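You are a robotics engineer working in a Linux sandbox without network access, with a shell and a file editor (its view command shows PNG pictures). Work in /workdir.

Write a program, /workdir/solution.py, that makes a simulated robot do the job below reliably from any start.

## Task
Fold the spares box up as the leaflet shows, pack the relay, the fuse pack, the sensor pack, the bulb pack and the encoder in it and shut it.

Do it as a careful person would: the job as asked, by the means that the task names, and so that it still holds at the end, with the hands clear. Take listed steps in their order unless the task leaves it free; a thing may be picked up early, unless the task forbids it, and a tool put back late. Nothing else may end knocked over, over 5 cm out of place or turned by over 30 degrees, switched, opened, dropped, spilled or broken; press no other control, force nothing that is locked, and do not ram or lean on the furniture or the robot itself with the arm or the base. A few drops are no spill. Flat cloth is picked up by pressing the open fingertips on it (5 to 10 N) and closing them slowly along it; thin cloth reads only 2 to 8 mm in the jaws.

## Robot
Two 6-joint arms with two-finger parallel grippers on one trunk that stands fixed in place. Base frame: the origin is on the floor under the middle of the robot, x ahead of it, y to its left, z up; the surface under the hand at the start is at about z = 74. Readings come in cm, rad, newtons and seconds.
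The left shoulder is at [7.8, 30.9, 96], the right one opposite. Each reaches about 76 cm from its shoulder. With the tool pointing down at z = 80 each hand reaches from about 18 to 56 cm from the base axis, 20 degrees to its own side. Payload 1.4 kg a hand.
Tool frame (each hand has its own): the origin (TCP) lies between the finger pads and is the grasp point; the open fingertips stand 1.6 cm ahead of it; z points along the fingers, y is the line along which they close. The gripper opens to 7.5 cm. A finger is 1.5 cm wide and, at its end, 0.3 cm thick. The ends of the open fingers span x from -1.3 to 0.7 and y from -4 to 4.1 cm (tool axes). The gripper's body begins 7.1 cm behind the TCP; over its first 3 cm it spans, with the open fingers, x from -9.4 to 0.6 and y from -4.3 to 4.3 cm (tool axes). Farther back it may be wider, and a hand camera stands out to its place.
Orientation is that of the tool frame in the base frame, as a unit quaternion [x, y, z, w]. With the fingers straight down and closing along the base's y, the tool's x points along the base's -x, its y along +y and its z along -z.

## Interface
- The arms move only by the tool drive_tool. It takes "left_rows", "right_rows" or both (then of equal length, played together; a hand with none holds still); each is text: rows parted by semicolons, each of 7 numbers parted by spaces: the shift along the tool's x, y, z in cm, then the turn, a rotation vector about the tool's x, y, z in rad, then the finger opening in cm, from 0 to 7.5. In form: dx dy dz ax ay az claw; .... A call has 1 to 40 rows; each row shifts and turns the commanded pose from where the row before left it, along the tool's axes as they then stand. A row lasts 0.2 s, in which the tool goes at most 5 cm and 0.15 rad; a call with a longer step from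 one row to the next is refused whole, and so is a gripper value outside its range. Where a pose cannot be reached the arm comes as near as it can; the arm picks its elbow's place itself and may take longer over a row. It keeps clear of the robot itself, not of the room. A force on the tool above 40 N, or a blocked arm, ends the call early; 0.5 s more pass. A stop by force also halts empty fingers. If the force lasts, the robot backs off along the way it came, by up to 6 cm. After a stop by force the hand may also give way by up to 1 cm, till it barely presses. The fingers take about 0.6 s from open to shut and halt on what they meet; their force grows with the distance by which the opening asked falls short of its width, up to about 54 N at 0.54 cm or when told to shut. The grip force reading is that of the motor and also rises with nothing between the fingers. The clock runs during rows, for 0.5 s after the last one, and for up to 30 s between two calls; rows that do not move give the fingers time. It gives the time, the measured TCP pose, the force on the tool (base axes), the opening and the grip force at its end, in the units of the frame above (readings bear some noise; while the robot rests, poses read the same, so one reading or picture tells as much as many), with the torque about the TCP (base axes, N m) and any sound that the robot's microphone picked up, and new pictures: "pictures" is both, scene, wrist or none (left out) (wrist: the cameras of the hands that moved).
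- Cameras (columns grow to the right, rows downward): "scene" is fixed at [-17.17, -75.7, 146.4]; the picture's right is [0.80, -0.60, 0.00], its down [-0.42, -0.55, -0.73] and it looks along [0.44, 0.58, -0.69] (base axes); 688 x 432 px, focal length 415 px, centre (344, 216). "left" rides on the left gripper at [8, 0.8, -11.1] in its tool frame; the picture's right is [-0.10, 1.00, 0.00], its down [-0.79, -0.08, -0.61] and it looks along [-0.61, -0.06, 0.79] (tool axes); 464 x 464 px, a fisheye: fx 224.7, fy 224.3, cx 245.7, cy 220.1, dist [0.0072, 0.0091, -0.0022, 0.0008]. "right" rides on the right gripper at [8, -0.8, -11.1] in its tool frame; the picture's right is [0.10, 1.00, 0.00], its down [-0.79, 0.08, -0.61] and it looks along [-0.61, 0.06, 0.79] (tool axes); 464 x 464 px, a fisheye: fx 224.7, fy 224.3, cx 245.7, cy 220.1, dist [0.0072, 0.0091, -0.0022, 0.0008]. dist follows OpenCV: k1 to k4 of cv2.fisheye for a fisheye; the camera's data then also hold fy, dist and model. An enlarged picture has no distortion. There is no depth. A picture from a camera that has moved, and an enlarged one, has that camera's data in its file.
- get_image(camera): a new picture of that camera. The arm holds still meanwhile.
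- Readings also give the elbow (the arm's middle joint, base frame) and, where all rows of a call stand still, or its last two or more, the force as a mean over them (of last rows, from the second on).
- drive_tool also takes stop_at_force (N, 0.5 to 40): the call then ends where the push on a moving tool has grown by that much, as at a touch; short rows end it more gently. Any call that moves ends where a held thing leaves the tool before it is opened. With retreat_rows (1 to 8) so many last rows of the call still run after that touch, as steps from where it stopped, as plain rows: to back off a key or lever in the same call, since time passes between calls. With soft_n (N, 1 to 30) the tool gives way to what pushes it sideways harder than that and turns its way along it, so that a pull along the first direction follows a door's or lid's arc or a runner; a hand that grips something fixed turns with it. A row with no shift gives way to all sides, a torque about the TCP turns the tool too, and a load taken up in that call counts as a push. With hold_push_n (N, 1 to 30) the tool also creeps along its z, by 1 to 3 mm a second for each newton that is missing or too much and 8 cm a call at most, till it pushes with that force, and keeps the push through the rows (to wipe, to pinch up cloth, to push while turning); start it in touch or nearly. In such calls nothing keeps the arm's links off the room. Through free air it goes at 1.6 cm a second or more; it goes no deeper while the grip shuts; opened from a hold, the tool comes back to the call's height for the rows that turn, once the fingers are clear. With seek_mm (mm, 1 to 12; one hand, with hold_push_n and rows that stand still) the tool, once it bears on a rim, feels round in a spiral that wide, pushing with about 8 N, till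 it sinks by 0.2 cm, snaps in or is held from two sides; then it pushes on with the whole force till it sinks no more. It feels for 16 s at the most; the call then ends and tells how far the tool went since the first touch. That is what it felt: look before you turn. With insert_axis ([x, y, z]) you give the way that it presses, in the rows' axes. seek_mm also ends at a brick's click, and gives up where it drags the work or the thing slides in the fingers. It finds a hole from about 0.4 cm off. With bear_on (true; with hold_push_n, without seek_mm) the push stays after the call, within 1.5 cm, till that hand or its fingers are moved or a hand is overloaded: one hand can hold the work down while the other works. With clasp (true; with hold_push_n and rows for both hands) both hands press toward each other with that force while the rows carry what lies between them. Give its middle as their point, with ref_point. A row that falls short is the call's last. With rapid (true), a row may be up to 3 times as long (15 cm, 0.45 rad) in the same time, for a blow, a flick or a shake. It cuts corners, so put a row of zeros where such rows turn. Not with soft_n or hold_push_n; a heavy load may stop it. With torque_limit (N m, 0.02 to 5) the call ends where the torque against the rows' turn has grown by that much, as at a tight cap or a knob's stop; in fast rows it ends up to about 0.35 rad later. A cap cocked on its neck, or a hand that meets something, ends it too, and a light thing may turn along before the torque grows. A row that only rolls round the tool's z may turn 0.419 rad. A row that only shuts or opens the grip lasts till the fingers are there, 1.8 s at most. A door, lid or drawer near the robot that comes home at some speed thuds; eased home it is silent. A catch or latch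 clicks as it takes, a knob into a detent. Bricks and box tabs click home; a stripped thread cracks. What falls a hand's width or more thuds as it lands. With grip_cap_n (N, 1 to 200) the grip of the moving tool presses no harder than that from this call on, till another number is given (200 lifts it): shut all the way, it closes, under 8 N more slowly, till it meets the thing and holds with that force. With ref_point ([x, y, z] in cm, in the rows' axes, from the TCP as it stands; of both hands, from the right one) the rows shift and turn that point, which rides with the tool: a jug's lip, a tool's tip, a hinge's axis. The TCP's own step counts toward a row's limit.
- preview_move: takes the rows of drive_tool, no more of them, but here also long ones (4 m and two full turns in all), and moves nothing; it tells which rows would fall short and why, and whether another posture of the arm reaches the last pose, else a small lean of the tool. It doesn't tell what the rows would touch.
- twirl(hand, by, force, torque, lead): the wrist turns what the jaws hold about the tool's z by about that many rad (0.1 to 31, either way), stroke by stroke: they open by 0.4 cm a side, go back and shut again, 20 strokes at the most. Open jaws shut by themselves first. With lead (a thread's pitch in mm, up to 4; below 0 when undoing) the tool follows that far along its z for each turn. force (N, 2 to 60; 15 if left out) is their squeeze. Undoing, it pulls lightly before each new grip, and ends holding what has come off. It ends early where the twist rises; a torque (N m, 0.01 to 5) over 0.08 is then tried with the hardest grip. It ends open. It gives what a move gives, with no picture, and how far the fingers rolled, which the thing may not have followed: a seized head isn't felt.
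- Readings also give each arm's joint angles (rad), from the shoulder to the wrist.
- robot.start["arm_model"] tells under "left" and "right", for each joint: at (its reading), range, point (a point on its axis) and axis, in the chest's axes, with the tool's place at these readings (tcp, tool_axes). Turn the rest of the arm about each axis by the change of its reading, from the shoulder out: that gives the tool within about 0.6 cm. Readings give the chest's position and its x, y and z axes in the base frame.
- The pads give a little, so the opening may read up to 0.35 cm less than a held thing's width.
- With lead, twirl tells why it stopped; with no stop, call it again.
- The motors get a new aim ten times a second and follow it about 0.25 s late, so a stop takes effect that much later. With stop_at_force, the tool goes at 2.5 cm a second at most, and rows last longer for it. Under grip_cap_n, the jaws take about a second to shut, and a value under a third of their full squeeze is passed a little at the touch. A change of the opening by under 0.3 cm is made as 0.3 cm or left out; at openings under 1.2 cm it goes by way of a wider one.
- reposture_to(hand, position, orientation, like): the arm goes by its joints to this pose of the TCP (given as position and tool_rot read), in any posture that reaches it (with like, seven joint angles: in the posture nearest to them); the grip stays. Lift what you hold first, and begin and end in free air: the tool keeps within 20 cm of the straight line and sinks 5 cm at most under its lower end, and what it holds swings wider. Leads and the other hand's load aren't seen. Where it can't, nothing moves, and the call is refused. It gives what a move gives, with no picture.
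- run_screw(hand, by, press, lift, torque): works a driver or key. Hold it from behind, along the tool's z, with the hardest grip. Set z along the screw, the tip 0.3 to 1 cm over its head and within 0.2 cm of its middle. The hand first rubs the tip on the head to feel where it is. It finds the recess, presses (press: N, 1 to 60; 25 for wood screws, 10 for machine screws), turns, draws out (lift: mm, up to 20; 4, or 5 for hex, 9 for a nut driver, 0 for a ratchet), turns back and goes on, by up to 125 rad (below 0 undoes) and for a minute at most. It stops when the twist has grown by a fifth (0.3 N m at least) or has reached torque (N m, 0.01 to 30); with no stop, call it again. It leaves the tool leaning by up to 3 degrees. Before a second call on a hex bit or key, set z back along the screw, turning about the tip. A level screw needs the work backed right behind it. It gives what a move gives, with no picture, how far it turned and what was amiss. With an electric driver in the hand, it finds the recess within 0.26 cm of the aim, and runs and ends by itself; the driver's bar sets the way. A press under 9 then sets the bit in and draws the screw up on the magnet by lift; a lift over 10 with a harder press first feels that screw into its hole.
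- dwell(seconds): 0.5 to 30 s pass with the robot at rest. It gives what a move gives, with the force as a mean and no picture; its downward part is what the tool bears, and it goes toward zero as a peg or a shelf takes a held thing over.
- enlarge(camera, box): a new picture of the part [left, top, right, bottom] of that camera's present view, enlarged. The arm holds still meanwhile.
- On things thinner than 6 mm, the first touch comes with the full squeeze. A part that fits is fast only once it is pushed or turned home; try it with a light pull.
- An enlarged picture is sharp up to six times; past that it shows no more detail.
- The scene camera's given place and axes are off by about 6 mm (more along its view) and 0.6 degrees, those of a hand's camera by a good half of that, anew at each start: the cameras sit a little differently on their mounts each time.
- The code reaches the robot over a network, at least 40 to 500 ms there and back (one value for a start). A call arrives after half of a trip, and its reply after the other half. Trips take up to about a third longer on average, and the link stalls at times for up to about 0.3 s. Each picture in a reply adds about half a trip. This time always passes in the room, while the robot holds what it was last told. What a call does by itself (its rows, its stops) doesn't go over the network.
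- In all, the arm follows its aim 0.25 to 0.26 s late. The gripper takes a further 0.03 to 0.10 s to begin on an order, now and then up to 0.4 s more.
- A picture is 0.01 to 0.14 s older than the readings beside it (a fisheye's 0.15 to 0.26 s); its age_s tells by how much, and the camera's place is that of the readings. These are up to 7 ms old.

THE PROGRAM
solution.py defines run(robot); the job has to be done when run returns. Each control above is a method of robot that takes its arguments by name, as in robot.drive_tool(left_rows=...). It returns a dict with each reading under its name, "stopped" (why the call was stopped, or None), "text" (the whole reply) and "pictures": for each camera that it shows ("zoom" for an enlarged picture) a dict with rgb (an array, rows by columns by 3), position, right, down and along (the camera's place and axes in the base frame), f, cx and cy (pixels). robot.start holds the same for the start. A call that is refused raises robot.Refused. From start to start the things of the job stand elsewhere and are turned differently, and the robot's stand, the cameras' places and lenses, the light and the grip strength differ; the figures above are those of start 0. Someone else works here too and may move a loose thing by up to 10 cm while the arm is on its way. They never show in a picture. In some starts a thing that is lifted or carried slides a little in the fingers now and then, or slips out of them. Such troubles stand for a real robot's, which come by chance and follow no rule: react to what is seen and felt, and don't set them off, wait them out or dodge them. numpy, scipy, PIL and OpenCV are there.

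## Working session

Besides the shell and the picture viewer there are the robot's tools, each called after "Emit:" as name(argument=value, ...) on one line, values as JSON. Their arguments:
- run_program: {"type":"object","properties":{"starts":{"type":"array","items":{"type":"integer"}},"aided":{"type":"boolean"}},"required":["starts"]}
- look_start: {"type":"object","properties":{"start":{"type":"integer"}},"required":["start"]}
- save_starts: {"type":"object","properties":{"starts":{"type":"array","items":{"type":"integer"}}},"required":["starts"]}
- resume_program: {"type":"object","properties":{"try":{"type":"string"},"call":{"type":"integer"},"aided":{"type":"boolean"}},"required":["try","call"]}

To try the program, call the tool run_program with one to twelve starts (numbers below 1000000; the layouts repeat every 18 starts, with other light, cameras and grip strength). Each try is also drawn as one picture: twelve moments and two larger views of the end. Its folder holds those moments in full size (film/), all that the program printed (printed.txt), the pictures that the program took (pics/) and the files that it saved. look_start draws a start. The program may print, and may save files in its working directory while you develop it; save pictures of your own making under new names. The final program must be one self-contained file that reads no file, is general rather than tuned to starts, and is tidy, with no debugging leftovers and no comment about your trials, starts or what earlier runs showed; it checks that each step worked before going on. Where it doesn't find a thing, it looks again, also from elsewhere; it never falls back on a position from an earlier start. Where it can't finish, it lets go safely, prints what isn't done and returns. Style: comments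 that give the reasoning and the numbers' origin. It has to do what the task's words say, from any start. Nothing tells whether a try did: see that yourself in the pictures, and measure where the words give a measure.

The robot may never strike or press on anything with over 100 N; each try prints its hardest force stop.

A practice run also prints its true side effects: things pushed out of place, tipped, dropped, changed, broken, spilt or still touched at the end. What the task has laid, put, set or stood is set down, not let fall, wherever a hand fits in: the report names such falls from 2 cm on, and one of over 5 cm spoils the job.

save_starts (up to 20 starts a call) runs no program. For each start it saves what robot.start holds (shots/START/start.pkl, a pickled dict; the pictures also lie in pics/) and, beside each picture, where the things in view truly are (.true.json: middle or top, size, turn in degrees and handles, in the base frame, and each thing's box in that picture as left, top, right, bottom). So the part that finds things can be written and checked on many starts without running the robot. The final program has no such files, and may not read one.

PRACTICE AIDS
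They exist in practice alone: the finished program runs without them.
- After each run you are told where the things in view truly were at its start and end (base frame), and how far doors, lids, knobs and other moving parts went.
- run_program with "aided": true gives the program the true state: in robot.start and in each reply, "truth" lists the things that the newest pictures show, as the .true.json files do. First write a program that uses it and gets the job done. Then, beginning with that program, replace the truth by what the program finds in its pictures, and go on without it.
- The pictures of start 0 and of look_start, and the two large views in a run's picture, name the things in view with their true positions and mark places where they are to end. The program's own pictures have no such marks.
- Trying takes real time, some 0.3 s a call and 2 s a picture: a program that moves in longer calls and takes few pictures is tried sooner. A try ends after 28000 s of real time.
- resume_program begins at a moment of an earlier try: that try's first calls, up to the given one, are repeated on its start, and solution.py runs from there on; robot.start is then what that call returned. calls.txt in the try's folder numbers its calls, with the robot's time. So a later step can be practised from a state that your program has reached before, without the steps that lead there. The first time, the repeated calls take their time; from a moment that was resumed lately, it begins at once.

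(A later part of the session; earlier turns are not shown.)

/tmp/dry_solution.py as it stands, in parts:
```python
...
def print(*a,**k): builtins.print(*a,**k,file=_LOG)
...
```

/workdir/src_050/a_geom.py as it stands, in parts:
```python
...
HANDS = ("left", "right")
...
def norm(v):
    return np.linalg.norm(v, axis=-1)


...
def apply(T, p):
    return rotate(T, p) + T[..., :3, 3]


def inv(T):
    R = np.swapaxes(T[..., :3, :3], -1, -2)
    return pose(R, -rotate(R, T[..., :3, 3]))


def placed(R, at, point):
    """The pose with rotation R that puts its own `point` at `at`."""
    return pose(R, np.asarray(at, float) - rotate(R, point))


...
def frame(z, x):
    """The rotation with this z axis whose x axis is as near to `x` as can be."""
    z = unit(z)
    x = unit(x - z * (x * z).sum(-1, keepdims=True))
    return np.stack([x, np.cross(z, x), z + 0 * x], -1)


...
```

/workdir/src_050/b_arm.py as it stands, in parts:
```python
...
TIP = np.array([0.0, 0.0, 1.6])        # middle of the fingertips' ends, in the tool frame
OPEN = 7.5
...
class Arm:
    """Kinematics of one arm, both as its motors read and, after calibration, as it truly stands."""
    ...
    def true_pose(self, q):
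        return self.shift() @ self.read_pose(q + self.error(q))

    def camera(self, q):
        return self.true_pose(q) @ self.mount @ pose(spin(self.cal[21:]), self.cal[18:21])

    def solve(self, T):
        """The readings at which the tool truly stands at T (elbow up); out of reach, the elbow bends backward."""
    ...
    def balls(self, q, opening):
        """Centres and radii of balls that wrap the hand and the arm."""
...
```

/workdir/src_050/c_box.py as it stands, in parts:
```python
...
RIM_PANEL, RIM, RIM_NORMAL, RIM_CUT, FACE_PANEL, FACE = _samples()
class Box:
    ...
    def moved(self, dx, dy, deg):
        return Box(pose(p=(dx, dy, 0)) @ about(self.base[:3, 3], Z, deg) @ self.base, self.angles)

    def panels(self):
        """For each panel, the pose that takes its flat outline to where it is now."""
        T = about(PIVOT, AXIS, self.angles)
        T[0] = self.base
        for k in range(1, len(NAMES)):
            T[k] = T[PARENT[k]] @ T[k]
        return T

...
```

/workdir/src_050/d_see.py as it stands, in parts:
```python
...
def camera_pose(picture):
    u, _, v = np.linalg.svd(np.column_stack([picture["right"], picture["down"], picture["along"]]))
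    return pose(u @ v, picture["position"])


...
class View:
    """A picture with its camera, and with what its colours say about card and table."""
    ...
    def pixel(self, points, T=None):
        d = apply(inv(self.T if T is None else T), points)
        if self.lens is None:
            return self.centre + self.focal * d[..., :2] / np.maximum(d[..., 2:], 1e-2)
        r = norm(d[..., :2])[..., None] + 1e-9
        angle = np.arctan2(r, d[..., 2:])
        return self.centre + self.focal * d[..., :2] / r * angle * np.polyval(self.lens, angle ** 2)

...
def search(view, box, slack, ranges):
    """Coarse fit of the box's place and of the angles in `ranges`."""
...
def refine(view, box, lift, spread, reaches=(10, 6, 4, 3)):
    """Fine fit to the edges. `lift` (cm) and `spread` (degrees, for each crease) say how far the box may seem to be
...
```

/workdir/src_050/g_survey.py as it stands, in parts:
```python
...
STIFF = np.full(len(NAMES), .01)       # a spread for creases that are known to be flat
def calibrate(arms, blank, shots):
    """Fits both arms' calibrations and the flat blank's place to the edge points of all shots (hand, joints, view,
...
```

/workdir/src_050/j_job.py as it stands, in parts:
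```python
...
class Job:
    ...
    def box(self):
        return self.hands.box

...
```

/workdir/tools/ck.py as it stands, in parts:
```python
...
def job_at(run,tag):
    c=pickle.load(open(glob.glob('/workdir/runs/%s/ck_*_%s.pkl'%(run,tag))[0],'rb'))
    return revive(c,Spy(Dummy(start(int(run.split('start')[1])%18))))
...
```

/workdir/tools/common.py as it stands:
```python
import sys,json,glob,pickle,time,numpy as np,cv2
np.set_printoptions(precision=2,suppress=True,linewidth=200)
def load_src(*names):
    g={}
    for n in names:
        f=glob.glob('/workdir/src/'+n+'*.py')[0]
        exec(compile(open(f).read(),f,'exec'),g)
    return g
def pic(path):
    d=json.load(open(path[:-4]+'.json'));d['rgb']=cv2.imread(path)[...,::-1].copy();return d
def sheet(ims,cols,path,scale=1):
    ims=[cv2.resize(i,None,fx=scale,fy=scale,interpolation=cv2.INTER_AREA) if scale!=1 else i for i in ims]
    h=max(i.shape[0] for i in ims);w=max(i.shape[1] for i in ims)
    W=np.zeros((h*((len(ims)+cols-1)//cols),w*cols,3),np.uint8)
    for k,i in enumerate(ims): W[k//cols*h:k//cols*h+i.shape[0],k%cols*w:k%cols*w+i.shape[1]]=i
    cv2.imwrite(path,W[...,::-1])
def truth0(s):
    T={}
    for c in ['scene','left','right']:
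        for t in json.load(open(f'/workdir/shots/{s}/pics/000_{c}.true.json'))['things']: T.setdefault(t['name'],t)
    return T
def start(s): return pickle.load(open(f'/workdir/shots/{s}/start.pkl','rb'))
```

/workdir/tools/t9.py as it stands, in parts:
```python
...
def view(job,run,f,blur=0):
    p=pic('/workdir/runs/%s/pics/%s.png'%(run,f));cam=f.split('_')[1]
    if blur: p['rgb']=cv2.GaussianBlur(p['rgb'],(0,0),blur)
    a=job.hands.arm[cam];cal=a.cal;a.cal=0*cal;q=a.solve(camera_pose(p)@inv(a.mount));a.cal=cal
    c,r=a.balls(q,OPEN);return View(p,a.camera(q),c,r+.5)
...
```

```bash
cd /workdir; cat src/g_survey.py src/b_arm.py; sed -n 1,22p runs/050_start14/log.txt | cut -c1-200; for s in 1 6 11 12 3 13 14 15 16 17 23 27; do echo -n "$s: "; grep "holder at" runs/050_start$s/log.txt | head -6 | sed -E 's/.* (\S+) *\]/\1/' | tr '\n' ' '; echo; done
```

```text
# ---------------------------------------------------------------------------------------------------- the survey
STIFF = np.full(len(NAMES), .01)       # a spread for creases that are known to be flat


def calibrate(arms, blank, shots):
    """Fits both arms' calibrations and the flat blank's place to the edge points of all shots (hand, joints, view,
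    points). Returns the blank."""
    def misses(x):
        arms["left"].cal, arms["right"].cal = x[:48].reshape(2, 24) * Arm.SPREAD
        base = blank.moved(*x[48:]).base
        pixels = [((view.pixel(apply(base, flat), arms[h].camera(q)) - seen) * n).sum(1) for h, q, view, (_, flat, n, seen) in shots]
        # As in refine(), a point counts as good to 2 pixels. The blank may shift by some 2 cm against the scene's picture.
        return np.r_[np.concatenate(pixels) / 2, x[:48], x[48:] / [2, 2, 4]]

    x = least_squares(misses, np.r_[arms["left"].cal / Arm.SPREAD, arms["right"].cal / Arm.SPREAD, 0, 0, 0], max_nfev=6).x
    misses(x)
    for h, q, view, _ in shots:
        view.T = arms[h].camera(q)
    return blank.moved(*x[48:])


def overview(hands):
    """The scene's picture, and the blank as it shows it. If the blank is hidden, the hands move up and aside first."""
    for _ in range(2):
        views = [hands.picture(camera) for camera in ("scene", *HANDS)]
        blank, score = find_blank(views)
        if score > 300:                    # a quarter of the blank's 1200 square cm
            return views[0], refine(views[0], search(views[0], blank, 3, {}), 1, STIFF)[0].flat()
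        for h in HANDS:
            hands.resync(h)
            hands.play(h, PARKED[h])
    raise Failed("the blank is not in sight")


def tour(hands, h, scene, shots):
    """Adds to the shots the blank as this hand sees it from eight postures that are as unlike each other as can be.
    The left hand looks at the blank's front half, which is nearer to it."""
    hands.park(OTHER[h])
    chart = RIM[::10] if h == "right" else RIM[::10] * (1, .6, 1)
    places, shown = hands.viewpoints(h, apply(hands.box.base, chart) + (h == "left") * 10 * Y, 24, 45, 8000)
    share = (shown > 0).mean(1)
    places = places[share >= min(.8, np.sort(share)[-30:].min(initial=1))]
    chosen = list(places[:1])
    for _ in range(min(7, len(places) - 1)):
        chosen.append(places[norm((places[:, None] - chosen) * [2, 2, 2, 1.5, 1.5, 1]).min(1).argmax()])
    for q in sorted(chosen, key=lambda q: q[5]):
        try:
            hands.travel(h, q)
        except Failed:                     # the other postures will do
            continue
        view = hands.picture(h)
        _, points, bad = refine(view, search(view, hands.box, 4, {}), 3, STIFF, (20, 12, 8, 5, 3))
        if points and len(points[0]) > 60 + bad:
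            shots.append((h, hands.joints(h), view, points))
            hands.box = calibrate(hands.arm, hands.box, shots)
            hands.room = Room([scene] + [shot[2] for shot in shots], hands.box)


def survey(hands):
    """Finds the blank, and uses it as a chart on which each arm learns where its hand truly is: the motors' readings
    are off by up to 6 degrees. The same pictures give the map of the table. Returns those pictures."""
    for _ in range(3):
        for arm in hands.arm.values():
            arm.cal = np.zeros(24)
        scene, blank = overview(hands)
        hands.box, hands.room, shots = blank, Room([scene], blank), []
        for h in ("right", "left"):
            tour(hands, h, scene, shots)
        # The chart is good only if nobody has moved it meanwhile.
        fits = [refine(view, search(view, blank, 10, {}), .05, STIFF) for view in (scene, hands.picture("scene"))]
        moved = (all(points and len(points[0]) > 60 + bad for _, points, bad in fits) and
                 norm(apply(fits[0][0].base, RIM) - apply(fits[1][0].base, RIM)).mean() > 1.5)
        if not moved and min(sum(shot[0] == h for shot in shots) for h in HANDS) >= 4:
            return [scene] + [shot[2] for shot in shots]
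        hands.park("left")
    raise Failed("the hands' cameras can't make out the blank")

# ---------------------------------------------------------------------------------------------------- the arms
TIP = np.array([0.0, 0.0, 1.6])        # middle of the fingertips' ends, in the tool frame
OPEN = 7.5
# Balls (x, y, z, radius; tool frame) that wrap a finger, with y counted from its pad, and the rest of the hand.
FINGER = np.array([[-.3, .15, .9, .6], [-.7, .5, -.9, 1.1], [-.7, 1, -3.4, 1.3], [-3.2, 1, -3.6, 1.3],
                   [-.8, 1.2, -6, 1.5], [-4.2, 1.2, -5.8, 1.5], [-8, 1.2, -5.6, 1.5]])
PALM = np.array([[-2, 2, -8.6, 2.7], [-2, -2, -8.6, 2.7], [-6.8, 2, -8.6, 2.7], [-6.8, -2, -8.6, 2.7],
                 [-4.4, 0, -13, 3.2], [-4.4, 0, -17, 3.4], [8.3, 1.2, -11.4, 1.9], [8.3, -1.2, -11.4, 1.9], [3.5, 0, -12.3, 1]])
TIPS = 4                               # the first four balls are the fingers' ends, which are meant to touch things


class Arm:
    """Kinematics of one arm, both as its motors read and, after calibration, as it truly stands."""
    # Upper arm, forearm, wrist link, shoulder offset, the forearm's built-in bend and the TCP as seen from the
    # wrist's cross: all as they follow from the joint axes in robot.start["arm_model"].
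    UPPER, FORE, LINK, OFFSET, BEND = 26.4, 25.22, 7.4, 2.0, 0.2403
    TCP = np.array([4.4, 0.0, 16.63])
    # N m per rad of each joint's servo: a push F needs the aim to lie J'F / stiffness beyond the contact.
    STIFFNESS = np.array([80.0, 80, 80, 10, 10, 10])
    LEAD = 12.5                        # the robot takes an arm that stays some 15 cm from its aim for blocked
    # Calibration: joint offsets, sag per cm of the hand's lever, shift and turn of the arm's foot and of the camera.
    # The spreads are what the robot's description allows (2 to 6 degrees at the hand, 3 mm at the camera).
    SPREAD = np.array([.04] * 6 + [0, 3e-4, 3e-4, 1.5e-3, 1e-3, 0] + [.3, .3, .5] + [.005] * 3 + [.35] * 3 + [.007] * 3) + 1e-9

    def __init__(self, start, hand):
        model = start["arm_model"][hand]
        s = -1.0 if hand == "left" else 1.0
        self.sign, self.zero = np.array([s, 1, 1, 1, -s, s]), np.array([0, 0, 0, 0, np.pi / 2, 0])
        self.foot = np.array([*model["point"][0][:2], model["point"][1][2] + start["chest position"][2]])
        ends = np.array([self.joints(np.array(model["range"])[:, i]) for i in (0, 1)])
        self.low, self.high = ends.min(0), ends.max(0)
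        self.mount = inv(self.read_pose(self.joints(start[hand + "_joint angles"]))) @ camera_pose(start["pictures"][hand])
        self.cal = np.zeros(24)

    def joints(self, reading):
        """The six real joints of a reading, whose third entry is always 0."""
        return (np.delete(np.asarray(reading, float), 2) - self.zero) * self.sign

    def chain(self, q):
        """The tool's pose, and a point and the axis of each joint."""
        q = np.moveaxis(np.asarray(q, float), -1, 0)[..., None]
        out, side = np.cos(q[0]) * X + np.sin(q[0]) * Y, np.cos(q[0]) * Y - np.sin(q[0]) * X
        way = lambda a: np.sin(a) * out + np.cos(a) * Z
        shoulder = self.foot + self.OFFSET * out
        elbow = shoulder + self.UPPER * way(q[1])
        wrist = elbow + self.FORE * way(q[1] + q[2] - self.BEND)
        d, e = way(q[1] + q[2] + q[3]), way(q[1] + q[2] + q[3] + np.pi / 2)
        cross = wrist + self.LINK * d
        z, y = np.cos(q[4]) * d + np.sin(q[4]) * side, np.cos(q[4]) * side - np.sin(q[4]) * d
        R = np.stack([np.cos(q[5]) * e + np.sin(q[5]) * y, np.cos(q[5]) * y - np.sin(q[5]) * e, z], -1)
        return (pose(R, cross + R @ self.TCP), np.stack([self.foot + 0 * z, shoulder, elbow, wrist, cross, cross], -2),
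                np.stack([Z + 0 * z, side, side, side, -e, z], -2))

    def read_pose(self, q):
        return self.chain(q)[0]

    def levers(self, q, point):
        """How far a point of the tool moves per rad of each joint."""
        T, points, axes = self.chain(q)
        return np.cross(axes, apply(T, point)[..., None, :] - points)

    def error(self, q):
        return self.cal[:6] + self.cal[6:12] * self.levers(q, PALM[4, :3])[..., 2]

    def shift(self):
        return placed(spin(self.cal[15:18]), self.foot + self.cal[12:15], self.foot)

    def true_pose(self, q):
        return self.shift() @ self.read_pose(q + self.error(q))

    def camera(self, q):
        return self.true_pose(q) @ self.mount @ pose(spin(self.cal[21:]), self.cal[18:21])

    def solve(self, T):
        """The readings at which the tool truly stands at T (elbow up); out of reach, the elbow bends backward."""
        T = inv(self.shift()) @ T
        x, z = T[..., :3, 0], T[..., :3, 2]
        w = apply(T, -self.TCP) - self.foot
        yaw = np.arctan2(w[..., 1:2], w[..., :1])
        out, side = np.cos(yaw) * X + np.sin(yaw) * Y, np.cos(yaw) * Y - np.sin(yaw) * X
        dot = lambda a, b: (a * b).sum(-1, keepdims=True)
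        swing, pitch = np.arcsin(np.clip(dot(z, side), -1, 1)), np.arctan2(dot(z, out), z[..., 2:]) % (2 * np.pi)
        d, e = np.sin(pitch) * out + np.cos(pitch) * Z, np.cos(pitch) * out - np.sin(pitch) * Z
        roll = np.arctan2(dot(x, np.cos(swing) * side - np.sin(swing) * d), dot(x, e))
        k = w - self.LINK * d - self.OFFSET * out
        c = (dot(k, k) - self.UPPER ** 2 - self.FORE ** 2) / (2 * self.UPPER * self.FORE)
        bend = np.where(c < 1, np.arccos(np.clip(c, -1, 1)), 1 - c)
        lift = np.arctan2(dot(k, out), k[..., 2:]) - np.arctan2(self.FORE * np.sin(bend), self.UPPER + self.FORE * np.cos(bend))
        q = np.concatenate([yaw, lift, bend + self.BEND, pitch - lift - bend - self.BEND, swing, roll], -1)
        return q - self.error(q)

    def room(self, q):
        """Degrees left to the nearest joint stop; an elbow within 15 degrees of straight counts as at its stop."""
        return np.degrees(np.minimum(np.minimum(q - self.low, self.high - q).min(-1), q[..., 2] - self.BEND - .26))

    def give(self, q, force, point):
        """What to add to the aim so that this point of the tool pushes with this force, or as hard as LEAD allows."""
        levers = self.levers(q, point)
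        lead = (levers * np.asarray(force)[..., None, :]).sum(-1) / 100 / self.STIFFNESS
        return lead / np.maximum(norm((levers * lead[..., None]).sum(-2)) / self.LEAD, 1)[..., None]

    def softness(self, q):
        """How far the aim lies from the fingertips for each newton that they push down with."""
        levers = self.levers(q, TIP)
        return norm((levers * levers[..., 2:] / 100 / self.STIFFNESS[:, None]).sum(-2))

    def balls(self, q, opening):
        """Centres and radii of balls that wrap the hand and the arm."""
        T, p, axes = self.chain(q + self.error(q))
        hand = np.vstack([np.stack([FINGER, FINGER * [1, -1, 1, 1]], 1).reshape(-1, 4), PALM])
        apart = np.r_[np.tile([.5, -.5], len(FINGER)), np.zeros(len(PALM))][:, None] * Y
        local = hand[:, :3] + np.asarray(opening, float)[..., None, None] * apart
        shoulder, elbow, wrist, cross = (p[..., i, :] for i in range(1, 5))
        # The motor of the fifth joint stands out 6 cm along that joint's axis.
        arm = [cross + 6.3 * axes[..., 4, :], .4 * cross + .6 * wrist + 3.5 * axes[..., 4, :]]
        arm += [wrist + t * (elbow - wrist) for t in (0, .25, .5, .75, 1)] + [elbow + t * (shoulder - elbow) for t in (.3, .6)]
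        centres = np.concatenate([apply(T[..., None, :, :], local), np.stack(arm, -2)], -2)
        return apply(self.shift(), centres), np.r_[hand[:, 3], 3.7, 3.2, 4, 4, 4, 4, 5, 4, 4]

===== finding the blank and the items
   [1] taken
   [15] right hand out of reach, approached as far as the arm can: row 6 (row 6: the arm would meet the robot's body; short by 0.8 cm and 0.087 rad)
   [17] right hand out of reach, approached as far as the arm can: row 1 (row 1: the arm would meet the robot's body; short by 0.9 cm and 0.105 rad)
   [34] left hand out of reach, approached as far as the arm can: row 20 (row 20: the arm would meet the robot's body; short by 0.5 cm and 0.017 rad)
   [36] left hand out of reach, approached as far as the arm can: row 1 (row 1: the arm would meet the robot's body; short by 2.1 cm and 0.07 rad)
   [38] left hand out of reach, approached as far as the arm can: row 1 (row 1: the arm would meet the robot's body; short by 0.6 cm and 0.035 rad)
   [40] left hand out of reach, approached as far as the arm can: row 1 (row 1: the arm would meet the robot's body; short by 1.9 cm and 0.105 rad)
   [46] taken
   relay at [22.8  3.7] 64 true (23.4, 3.8, 75.1, 63.0, 0, '')
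   fuse pack at [39.7 -4.1] 22 true (39.7, -3.5, 74.9, 27.0, 0, '')
   sensor pack at [41.  4.] 88 true (41.5, 4.8, 75.1, -90.0, 0, '')
   bulb pack at [47.6 -5.1] 80 true (47.6, -4.7, 75.0, 79.0, 0, '')
   encoder at [ 56.5 -12.3] 0 true (56.5, -11.5, 75.2, -170.0, 0, '')
CK 46 s1 104s
   cpu 30
===== folding the sides up
('Fold', 'left side', -5, 42, 'right', -1, 0) None cost 4.0
  look[49 124s] r ok d [0.01 0.13 0.03] 0.4 at [ 29.6 -26.7] 180 true (30.5, -26.2, 74.1, -179.0, 0)  cpu0.3
   FAILED the box or an item has been moved
  look[54 132s] r ok d [-0.23  0.17  0.03] -0.4 at [ 29.9 -26.8] 180 true (30.5, -26.2, 74.1, -179.0, 0)  cpu1.9
('Fold', 'left side', -2.5, 28, 'right', -1, 0) None cost 5.0
1: -0.42 -0.58 -0.09 -0.22 4.45 
6: -0.34 -0.09 0.02 -0.2 4.63 
11: -0.02 -0.09 -0.1 
12: 0.04 -0.39 0.11 -0.14 4.69 
3: -0.25 -0.34 -0.3 -0.09 4.78 
13: -0.63 -0.1 -0.08 -0.46 
14: -2.16 -2.16 -0.57 -0.74 -0.53 -0.68 
15: -0.21 -0.18 -0.15 -0.12 -0.21 
16: -0.56 -0.65 -0.02 0.18 4.29 
17: -0.28 -0.75 -0.18 -0.58 4.32 
23: -0.52 -0.1 0.09 -0.37 4.52 4.37 
27: -0.27 -0.51 -0.31 -0.26 4.44 
```

```bash
cd /workdir; cat tools/ck.py; ls runs/050_start14/pics | head -50 | tr '\n' ' '; sed -n 1,48p runs/050_start14/calls.txt | cut -c1-110; for s in 1 6 11 12 3 13 14 15 16 17 23 27; do n=$(grep -m1 "^CK" runs/050_start$s/log.txt | awk '{print $2}'); echo -n "$s: ck $n left "; ls runs/050_start$s/pics | grep "left.png" | awk -v n=$n -F_ '$1+0<=n+1' | wc -l; done
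```

```text
# loads a checkpoint of a real run as a job that can plan
import sys,pickle,glob,os,builtins
from common import *
os.makedirs('/tmp/ck',exist_ok=True);os.chdir('/tmp/ck')
G=load_src(*'abcdefghijk');exec(open('/workdir/dev3/hooks.py').read(),G);G['print']=builtins.print
globals().update({k:v for k,v in G.items() if not k.startswith('__') and k not in('start','run','look','save')})
class Dummy:
    def __init__(s,st): s.start=st;s.Refused=Exception
def job_at(run,tag):
    c=pickle.load(open(glob.glob('/workdir/runs/%s/ck_*_%s.pkl'%(run,tag))[0],'rb'))
    return revive(c,Spy(Dummy(start(int(run.split('start')[1])%18))))
def survey_views(run):
    job=job_at(run,'s1');arms=job.hands.arm;n=int(glob.glob('/workdir/runs/%s/ck_*_s1.pkl'%run)[0].split('_')[-2]);V=[]
    st=start(int(run.split('start')[1])%18);b=[arms[h].balls(arms[h].joints(st[h+'_joint angles']),OPEN) for h in HANDS]
    for f in sorted(glob.glob('/workdir/runs/%s/pics/*.png'%run))[3:]:
        k=int(os.path.basename(f)[:3]);cam=f.split('_')[-1][:-4];p=pic(f)
        if k>n: break
        if k==1: V.append(View(p,camera_pose(p),np.vstack([x[0] for x in b]),np.concatenate([x[1] for x in b])+2))
        elif cam!='scene' and k>4:
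            a=arms[cam];cal=a.cal;a.cal=0*cal;q=a.solve(camera_pose(p)@inv(a.mount));a.cal=cal
            c,r=a.balls(q,OPEN);V.append(View(p,a.camera(q),c,r+.5))
    return job,V
000_left.json 000_left.png 000_right.json 000_right.png 000_scene.json 000_scene.png 001_scene.json 001_scene.png 002_left.json 002_left.png 003_right.json 003_right.png 010_right.json 010_right.png 013_right.json 013_right.png 016_right.json 016_right.png 019_right.json 019_right.png 027_right.json 027_right.png 030_right.json 030_right.png 033_right.json 033_right.png 037_left.json 037_left.png 040_left.json 040_left.png 042_left.json 042_left.png 046_left.json 046_left.png 058_left.json 058_left.png 061_left.json 061_left.png 062_scene.json 062_scene.png 066_right.json 066_right.png 072_right.json 072_right.png 075_right.json 075_right.png 089_right.json 089_right.png 095_right.json 095_right.png 1 0.1 s get_image
2 1.1 s drive_tool
3 2.1 s drive_tool
4 3.9 s reposture_to
5 6.4 s drive_tool
6 7.4 s reposture_to
7 12.3 s drive_tool
8 13.1 s drive_tool
9 18.3 s drive_tool
10 19.1 s drive_tool
11 24.4 s drive_tool
12 25.2 s drive_tool
13 30.7 s drive_tool
14 31.6 s drive_tool
15 34.7 s drive_tool
16 35.7 s reposture_to
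17 36.6 s drive_tool
18 37.6 s reposture_to
19 41.5 s drive_tool
20 42.3 s drive_tool
21 47.1 s drive_tool
22 48.0 s drive_tool
23 54.1 s drive_tool
24 55.0 s drive_tool
25 59.6 s drive_tool
26 63.3 s drive_tool
27 64.2 s drive_tool
28 70.2 s drive_tool
29 71.1 s drive_tool
30 74.4 s drive_tool
31 75.3 s drive_tool
32 80.8 s drive_tool
33 81.6 s drive_tool
34 88.5 s drive_tool
35 89.4 s reposture_to
36 90.3 s drive_tool
37 91.2 s reposture_to
38 92.0 s drive_tool
39 92.9 s reposture_to
40 93.8 s drive_tool
41 94.7 s reposture_to
42 97.5 s drive_tool
43 98.4 s drive_tool
44 102.8 s drive_tool
45 103.7 s drive_tool
46 106.5 s get_image
47 118.3 s drive_tool
48 122.6 s drive_tool
1: ck 41 left 4
6: ck 40 left 5
11: ck 40 left 5
12: ck 40 left 4
3: ck 40 left 5
13: ck 40 left 4
14: ck 46 left 6
15: ck 39 left 5
16: ck 42 left 5
17: ck 41 left 5
23: ck 46 left 7
27: ck 40 left 5
```

```bash
cd /workdir/tools; export OMP_NUM_THREADS=1 OPENBLAS_NUM_THREADS=1; cat > t14.py <<'EOF'
from ck import *
def shots_of(run):
    job=job_at(run,'s1');arms=job.hands.arm;S=[]
    for f in sorted(glob.glob('/workdir/runs/%s/pics/*.png'%run))[6:]:
        cam=f.split('_')[-1][:-4];p=pic(f)
        if cam=='scene': break
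        a=arms[cam];cal=a.cal;a.cal=0*cal;q=a.solve(camera_pose(p)@inv(a.mount));a.cal=cal
        c,r=a.balls(q,OPEN);v=View(p,a.camera(q),c,r+.5)
        b,pts,bad=refine(v,search(v,job.box,4,{}),3,STIFF,(20,12,8,5,3))
        S.append((cam,q,v,pts,bad,f))
    return job,S
def cov(job,shots):
    arms=job.hands.arm;blank=job.box
    x0=np.r_[arms["left"].cal/Arm.SPREAD,arms["right"].cal/Arm.SPREAD,0,0,0]
    def misses(x):
        arms["left"].cal,arms["right"].cal=x[:48].reshape(2,24)*Arm.SPREAD
        base=blank.moved(*x[48:]).base
        px=[((view.pixel(apply(base,flat),arms[h].camera(q))-seen)*n).sum(1) for h,q,view,(_,flat,n,seen) in shots]
        return np.r_[np.concatenate(px)/2,x[:48],x[48:]/[2,2,4]]
    r=misses(x0);J=np.stack([(misses(x0+1e-4*e)-r)/1e-4 for e in np.eye(51)],1);misses(x0)
    return x0,np.linalg.inv(J.T@J),r
def tipsd(job,x0,C,h,p):
    a=job.hands.arm[h];q=a.solve(placed(frame(-Z,-X),p,TIP));k=0 if h=='left' else 24
    def f(x):
        a.cal=x[k:k+24]*Arm.SPREAD;return apply(inv(job.box.moved(*x[48:]).base)@a.true_pose(q),TIP)
    y=f(x0);J=np.stack([(f(x0+1e-4*e)-y)/1e-4 for e in np.eye(51)],1);f(x0)
    return np.sqrt(np.diag(J@C@J.T))
if __name__=='__main__':
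  for run in sys.argv[1:]:
    job,S=shots_of(run);good=[s[:4] for s in S if s[3] and len(s[3][0])>60+s[4]]
    x0,C,r=cov(job,good)
    print(run,' '.join('%s%d/%d'%(s[0][0],len(s[3][0]) if s[3] else 0,s[4]) for s in S),'rms %.2f'%(2*r[:-51].std()),'prior L %.1f R %.1f'%(norm(x0[:24]),norm(x0[24:48])),'sd L',tipsd(job,x0,C,'left',[38,-5,74]),'R',tipsd(job,x0,C,'right',[38,-15,74]))
EOF
python3 t14.py 050_start14 050_start15 050_start1 050_start13 050_start23 050_start16 050_start17 050_start6 050_start11
```

```text
050_start14 r179/7 r175/32 r198/2 r240/0 r181/0 r227/2 r191/59 l129/107 l225/6 l236/11 l138/26 l214/7 l230/12 rms 2.88 prior L 18.4 R 9.0 sd L [0.08 0.11 0.12] R [0.09 0.09 0.14]
050_start15 r192/33 r169/5 r149/26 r177/51 r177/26 r152/13 r184/36 r225/2 l166/46 l215/16 l190/50 l156/62 l189/53 l225/22 l201/26 rms 0.60 prior L 4.6 R 5.5 sd L [0.08 0.09 0.09] R [0.11 0.12 0.14]
050_start1 r160/5 r240/3 r230/3 r215/4 r165/1 r233/7 r238/0 r138/10 l138/12 l247/5 l249/8 l234/1 l185/6 l250/2 l208/7 l238/10 rms 0.83 prior L 4.1 R 4.4 sd L [0.03 0.06 0.07] R [0.03 0.04 0.09]
050_start13 r243/1 r197/0 r151/3 r252/4 r161/3 r204/0 r189/1 r232/4 l235/3 l197/5 l203/7 l150/4 l248/7 l191/4 l236/1 l223/20 rms 0.67 prior L 3.8 R 3.9 sd L [0.06 0.06 0.08] R [0.04 0.04 0.07]
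050_start23 r195/5 r205/6 r235/6 r227/8 r182/8 r207/9 r218/1 r239/2 l240/1 l214/16 l170/6 l245/2 l229/12 l168/2 l250/2 l206/9 rms 0.76 prior L 4.4 R 5.3 sd L [0.03 0.05 0.08] R [0.03 0.04 0.08]
050_start16 r126/19 r240/2 r193/1 r187/2 r227/2 r190/18 r201/0 l247/7 l173/2 l238/9 l235/19 l218/4 l209/2 l191/3 l242/4 rms 0.64 prior L 4.3 R 4.4 sd L [0.05 0.05 0.08] R [0.05 0.05 0.11]
050_start17 r216/1 r232/1 r252/0 r193/1 r171/1 r213/34 r226/1 r159/3 l236/7 l149/1 l207/33 l248/6 l208/3 l212/31 l250/1 l224/12 rms 0.85 prior L 5.0 R 6.4 sd L [0.04 0.04 0.08] R [0.03 0.05 0.07]
050_start6 r190/4 r213/4 r246/2 r157/4 r230/2 r193/10 r187/3 r186/12 l233/5 l235/3 l226/7 l247/2 l236/12 l167/3 l205/11 l255/1 rms 0.70 prior L 3.5 R 3.3 sd L [0.03 0.04 0.08] R [0.03 0.04 0.08]
050_start11 r118/5 r246/1 r207/15 r209/7 r235/6 r180/13 r248/1 r167/6 l153/3 l201/8 l224/2 l245/4 l199/13 l193/3 l202/1 l191/11 rms 0.71 prior L 3.5 R 4.0 sd L [0.03 0.04 0.07] R [0.04 0.04 0.07]
```

```bash
cd /workdir/tools; export OMP_NUM_THREADS=1 OPENBLAS_NUM_THREADS=1; cat > t15.py <<'EOF'
from t14 import *
def rms(arms,blank,s):
    h,q,view,(_,flat,n,seen)=s
    return np.sqrt((((view.pixel(apply(blank.base,flat),arms[h].camera(q))-seen)*n).sum(1)**2).mean())
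if __name__=='__main__':
  for run in sys.argv[1:]:
    job,S=shots_of(run);arms=job.hands.arm;box=job.box;shots=[]
    for a in arms.values(): a.cal=np.zeros(24)
    ims=[]
    for h,q,v,_,_,f in S:
        v.T=arms[h].camera(q)
        b,pts,bad=refine(v,search(v,box,4,{}),3,STIFF,(20,12,8,5,3))
        ok=pts and len(pts[0])>60+bad
        if ok: shots.append((h,q,v,pts));box=calibrate(arms,box,shots)
        D=inv(box.base)@b.base
        print(os.path.basename(f),q.round(2),len(pts[0]) if pts else 0,bad,'rms',np.array([rms(arms,box,s) for s in shots]).round(1),'prior %.1f %.1f'%tuple(norm(arms[k].cal/Arm.SPREAD) for k in HANDS))
        im=pic(f)['rgb'].copy()
        for x,y in v.pixel(apply(box.panels()[RIM_PANEL],RIM)).round().astype(int): cv2.circle(im,(x,y),1,(255,0,0),-1)
        if h=='left': ims.append(im)
    sheet(ims,3,'/workdir/pics/a.png')
EOF
python3 t15.py 050_start14
```

```text
010_right.png [ 0.65  0.7   1.68  1.33 -0.55 -1.87] 178 7 rms [0.4] prior 0.0 0.8
013_right.png [-0.94 -0.21  2.16  1.33  0.57 -1.85] 177 30 rms [0.4 0.8] prior 0.0 7.1
016_right.png [ 1.06 -0.42  2.42  1.22 -0.67 -1.27] 198 2 rms [0.5 1.3 0.8] prior 0.0 9.5
019_right.png [-0.03  0.16  1.81  1.25 -0.   -0.34] 240 0 rms [0.6 1.5 1.  0.5] prior 0.0 8.0
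027_right.png [-0.8   0.8   1.71  1.35  0.64  0.69] 181 0 rms [0.8 2.3 0.8 0.7 0.6] prior 0.0 8.0
030_right.png [-1.16 -0.33  2.3   1.3   0.46  1.33] 226 3 rms [0.7 2.5 0.7 0.7 0.5 0.5] prior 0.0 8.1
033_right.png [ 0.89  0.1   2.03  1.31 -0.53  1.54] 190 60 rms [0.6 2.7 0.5 0.7 0.5 0.5 0.7] prior 0.0 8.6
037_left.png [-1.26  0.15  1.52  1.1   0.27 -1.82] 150 78 rms [0.6 2.7 0.5 0.7 0.5 0.5 0.7 1. ] prior 6.2 9.6
040_left.png [-0.36  0.99  1.19  1.32 -1.17 -1.39] 226 5 rms [0.6 2.7 0.5 0.7 0.5 0.5 0.7 2.  1.1] prior 13.6 8.9
042_left.png [-0.52 -0.11  2.54  0.03 -0.61 -1.24] 235 11 rms [0.6 2.7 0.5 0.7 0.5 0.5 0.7 3.2 1.1 1. ] prior 15.1 8.6
046_left.png [-0.98  0.65  1.5   0.47 -0.28  0.06] 138 26 rms [0.6 2.7 0.5 0.7 0.5 0.5 0.7 3.5 1.1 1.2 0.5] prior 14.1 8.7
058_left.png [-0.68  0.11  1.99  0.59 -0.58  1.66] 214 7 rms [0.6 2.7 0.5 0.7 0.5 0.5 0.7 4.2 1.  1.2 1.6 1.3] prior 13.1 8.7
061_left.png [-1.11  0.77  0.96  1.23 -0.19  1.75] 231 11 rms [0.6 2.7 0.5 0.7 0.5 0.5 0.7 4.3 0.9 1.4 1.1 1.7 1.2] prior 15.3 8.7
```

```bash
cd /workdir; wc -l src/*.py; diff -r src src_050 && echo same; cat tools/m.sh; ls runs | tail -30
```

```text
   113 src/a_geom.py
   120 src/b_arm.py
   111 src/c_box.py
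   241 src/d_see.py
   132 src/e_room.py
   245 src/f_hands.py
    78 src/g_survey.py
   265 src/h_ways.py
   205 src/i_plan.py
   729 src/j_job.py
    14 src/k_main.py
  2253 total
same
#!/bin/bash
# m.sh RUN [from-pattern] [names to drop]
sed -n "/${2:-.}/,\$p" /workdir/runs/$1/log.txt | sed -E "s/ at \[[^)]*\)//; s/\([0-9., -]*\)//; s/(${3:-zzz})=[-0-9/?]*//g; s/; the commanded pose.*//; s/ \(the readings are.*//; s/stopped in //; s/cpu0\.[0-9]//; s/ +/ /g" | grep -v -E "SOUND|\^\^|^ File |^Traceback" | cut -c1-220
047_start7
047_start9
048_start1
048_start3
048_start4
048_start6
049_start0
049_start1
049_start10
049_start11
049_start12
049_start2
049_start4
049_start5
049_start6
049_start7
049_start8
049_start9
050_start1
050_start11
050_start12
050_start13
050_start14
050_start15
050_start16
050_start17
050_start23
050_start27
050_start3
050_start6
```

```bash
cd /workdir; cat src/g_survey.py; cat tools/t15.py
```

```text
# ---------------------------------------------------------------------------------------------------- the survey
STIFF = np.full(len(NAMES), .01)       # a spread for creases that are known to be flat


def calibrate(arms, blank, shots):
    """Fits both arms' calibrations and the flat blank's place to the edge points of all shots (hand, joints, view,
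    points). Returns the blank."""
    def misses(x):
        arms["left"].cal, arms["right"].cal = x[:48].reshape(2, 24) * Arm.SPREAD
        base = blank.moved(*x[48:]).base
        pixels = [((view.pixel(apply(base, flat), arms[h].camera(q)) - seen) * n).sum(1) for h, q, view, (_, flat, n, seen) in shots]
        # As in refine(), a point counts as good to 2 pixels. The blank may shift by some 2 cm against the scene's picture.
        return np.r_[np.concatenate(pixels) / 2, x[:48], x[48:] / [2, 2, 4]]

    x = least_squares(misses, np.r_[arms["left"].cal / Arm.SPREAD, arms["right"].cal / Arm.SPREAD, 0, 0, 0], max_nfev=6).x
    misses(x)
    for h, q, view, _ in shots:
        view.T = arms[h].camera(q)
    return blank.moved(*x[48:])


def overview(hands):
    """The scene's picture, and the blank as it shows it. If the blank is hidden, the hands move up and aside first."""
    for _ in range(2):
        views = [hands.picture(camera) for camera in ("scene", *HANDS)]
        blank, score = find_blank(views)
        if score > 300:                    # a quarter of the blank's 1200 square cm
            return views[0], refine(views[0], search(views[0], blank, 3, {}), 1, STIFF)[0].flat()
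        for h in HANDS:
            hands.resync(h)
            hands.play(h, PARKED[h])
    raise Failed("the blank is not in sight")


def tour(hands, h, scene, shots):
    """Adds to the shots the blank as this hand sees it from eight postures that are as unlike each other as can be.
    The left hand looks at the blank's front half, which is nearer to it."""
    hands.park(OTHER[h])
    chart = RIM[::10] if h == "right" else RIM[::10] * (1, .6, 1)
    places, shown = hands.viewpoints(h, apply(hands.box.base, chart) + (h == "left") * 10 * Y, 24, 45, 8000)
    share = (shown > 0).mean(1)
    places = places[share >= min(.8, np.sort(share)[-30:].min(initial=1))]
    chosen = list(places[:1])
    for _ in range(min(7, len(places) - 1)):
        chosen.append(places[norm((places[:, None] - chosen) * [2, 2, 2, 1.5, 1.5, 1]).min(1).argmax()])
    for q in sorted(chosen, key=lambda q: q[5]):
        try:
            hands.travel(h, q)
        except Failed:                     # the other postures will do
            continue
        view = hands.picture(h)
        _, points, bad = refine(view, search(view, hands.box, 4, {}), 3, STIFF, (20, 12, 8, 5, 3))
        if points and len(points[0]) > 60 + bad:
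            shots.append((h, hands.joints(h), view, points))
            hands.box = calibrate(hands.arm, hands.box, shots)
            hands.room = Room([scene] + [shot[2] for shot in shots], hands.box)


def survey(hands):
    """Finds the blank, and uses it as a chart on which each arm learns where its hand truly is: the motors' readings
    are off by up to 6 degrees. The same pictures give the map of the table. Returns those pictures."""
    for _ in range(3):
        for arm in hands.arm.values():
            arm.cal = np.zeros(24)
        scene, blank = overview(hands)
        hands.box, hands.room, shots = blank, Room([scene], blank), []
        for h in ("right", "left"):
            tour(hands, h, scene, shots)
        # The chart is good only if nobody has moved it meanwhile.
        fits = [refine(view, search(view, blank, 10, {}), .05, STIFF) for view in (scene, hands.picture("scene"))]
        moved = (all(points and len(points[0]) > 60 + bad for _, points, bad in fits) and
                 norm(apply(fits[0][0].base, RIM) - apply(fits[1][0].base, RIM)).mean() > 1.5)
        if not moved and min(sum(shot[0] == h for shot in shots) for h in HANDS) >= 4:
            return [scene] + [shot[2] for shot in shots]
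        hands.park("left")
    raise Failed("the hands' cameras can't make out the blank")
from t14 import *
def rms(arms,blank,s):
    h,q,view,(_,flat,n,seen)=s
    return np.sqrt((((view.pixel(apply(blank.base,flat),arms[h].camera(q))-seen)*n).sum(1)**2).mean())
if __name__=='__main__':
  for run in sys.argv[1:]:
    job,S=shots_of(run);arms=job.hands.arm;box=job.box;shots=[]
    for a in arms.values(): a.cal=np.zeros(24)
    ims=[]
    for h,q,v,_,_,f in S:
        v.T=arms[h].camera(q)
        b,pts,bad=refine(v,search(v,box,4,{}),3,STIFF,(20,12,8,5,3))
        ok=pts and len(pts[0])>60+bad
        if ok: shots.append((h,q,v,pts));box=calibrate(arms,box,shots)
        D=inv(box.base)@b.base
        print(os.path.basename(f),q.round(2),len(pts[0]) if pts else 0,bad,'rms',np.array([rms(arms,box,s) for s in shots]).round(1),'prior %.1f %.1f'%tuple(norm(arms[k].cal/Arm.SPREAD) for k in HANDS))
        im=pic(f)['rgb'].copy()
        for x,y in v.pixel(apply(box.panels()[RIM_PANEL],RIM)).round().astype(int): cv2.circle(im,(x,y),1,(255,0,0),-1)
        if h=='left': ims.append(im)
    sheet(ims,3,'/workdir/pics/a.png')
```

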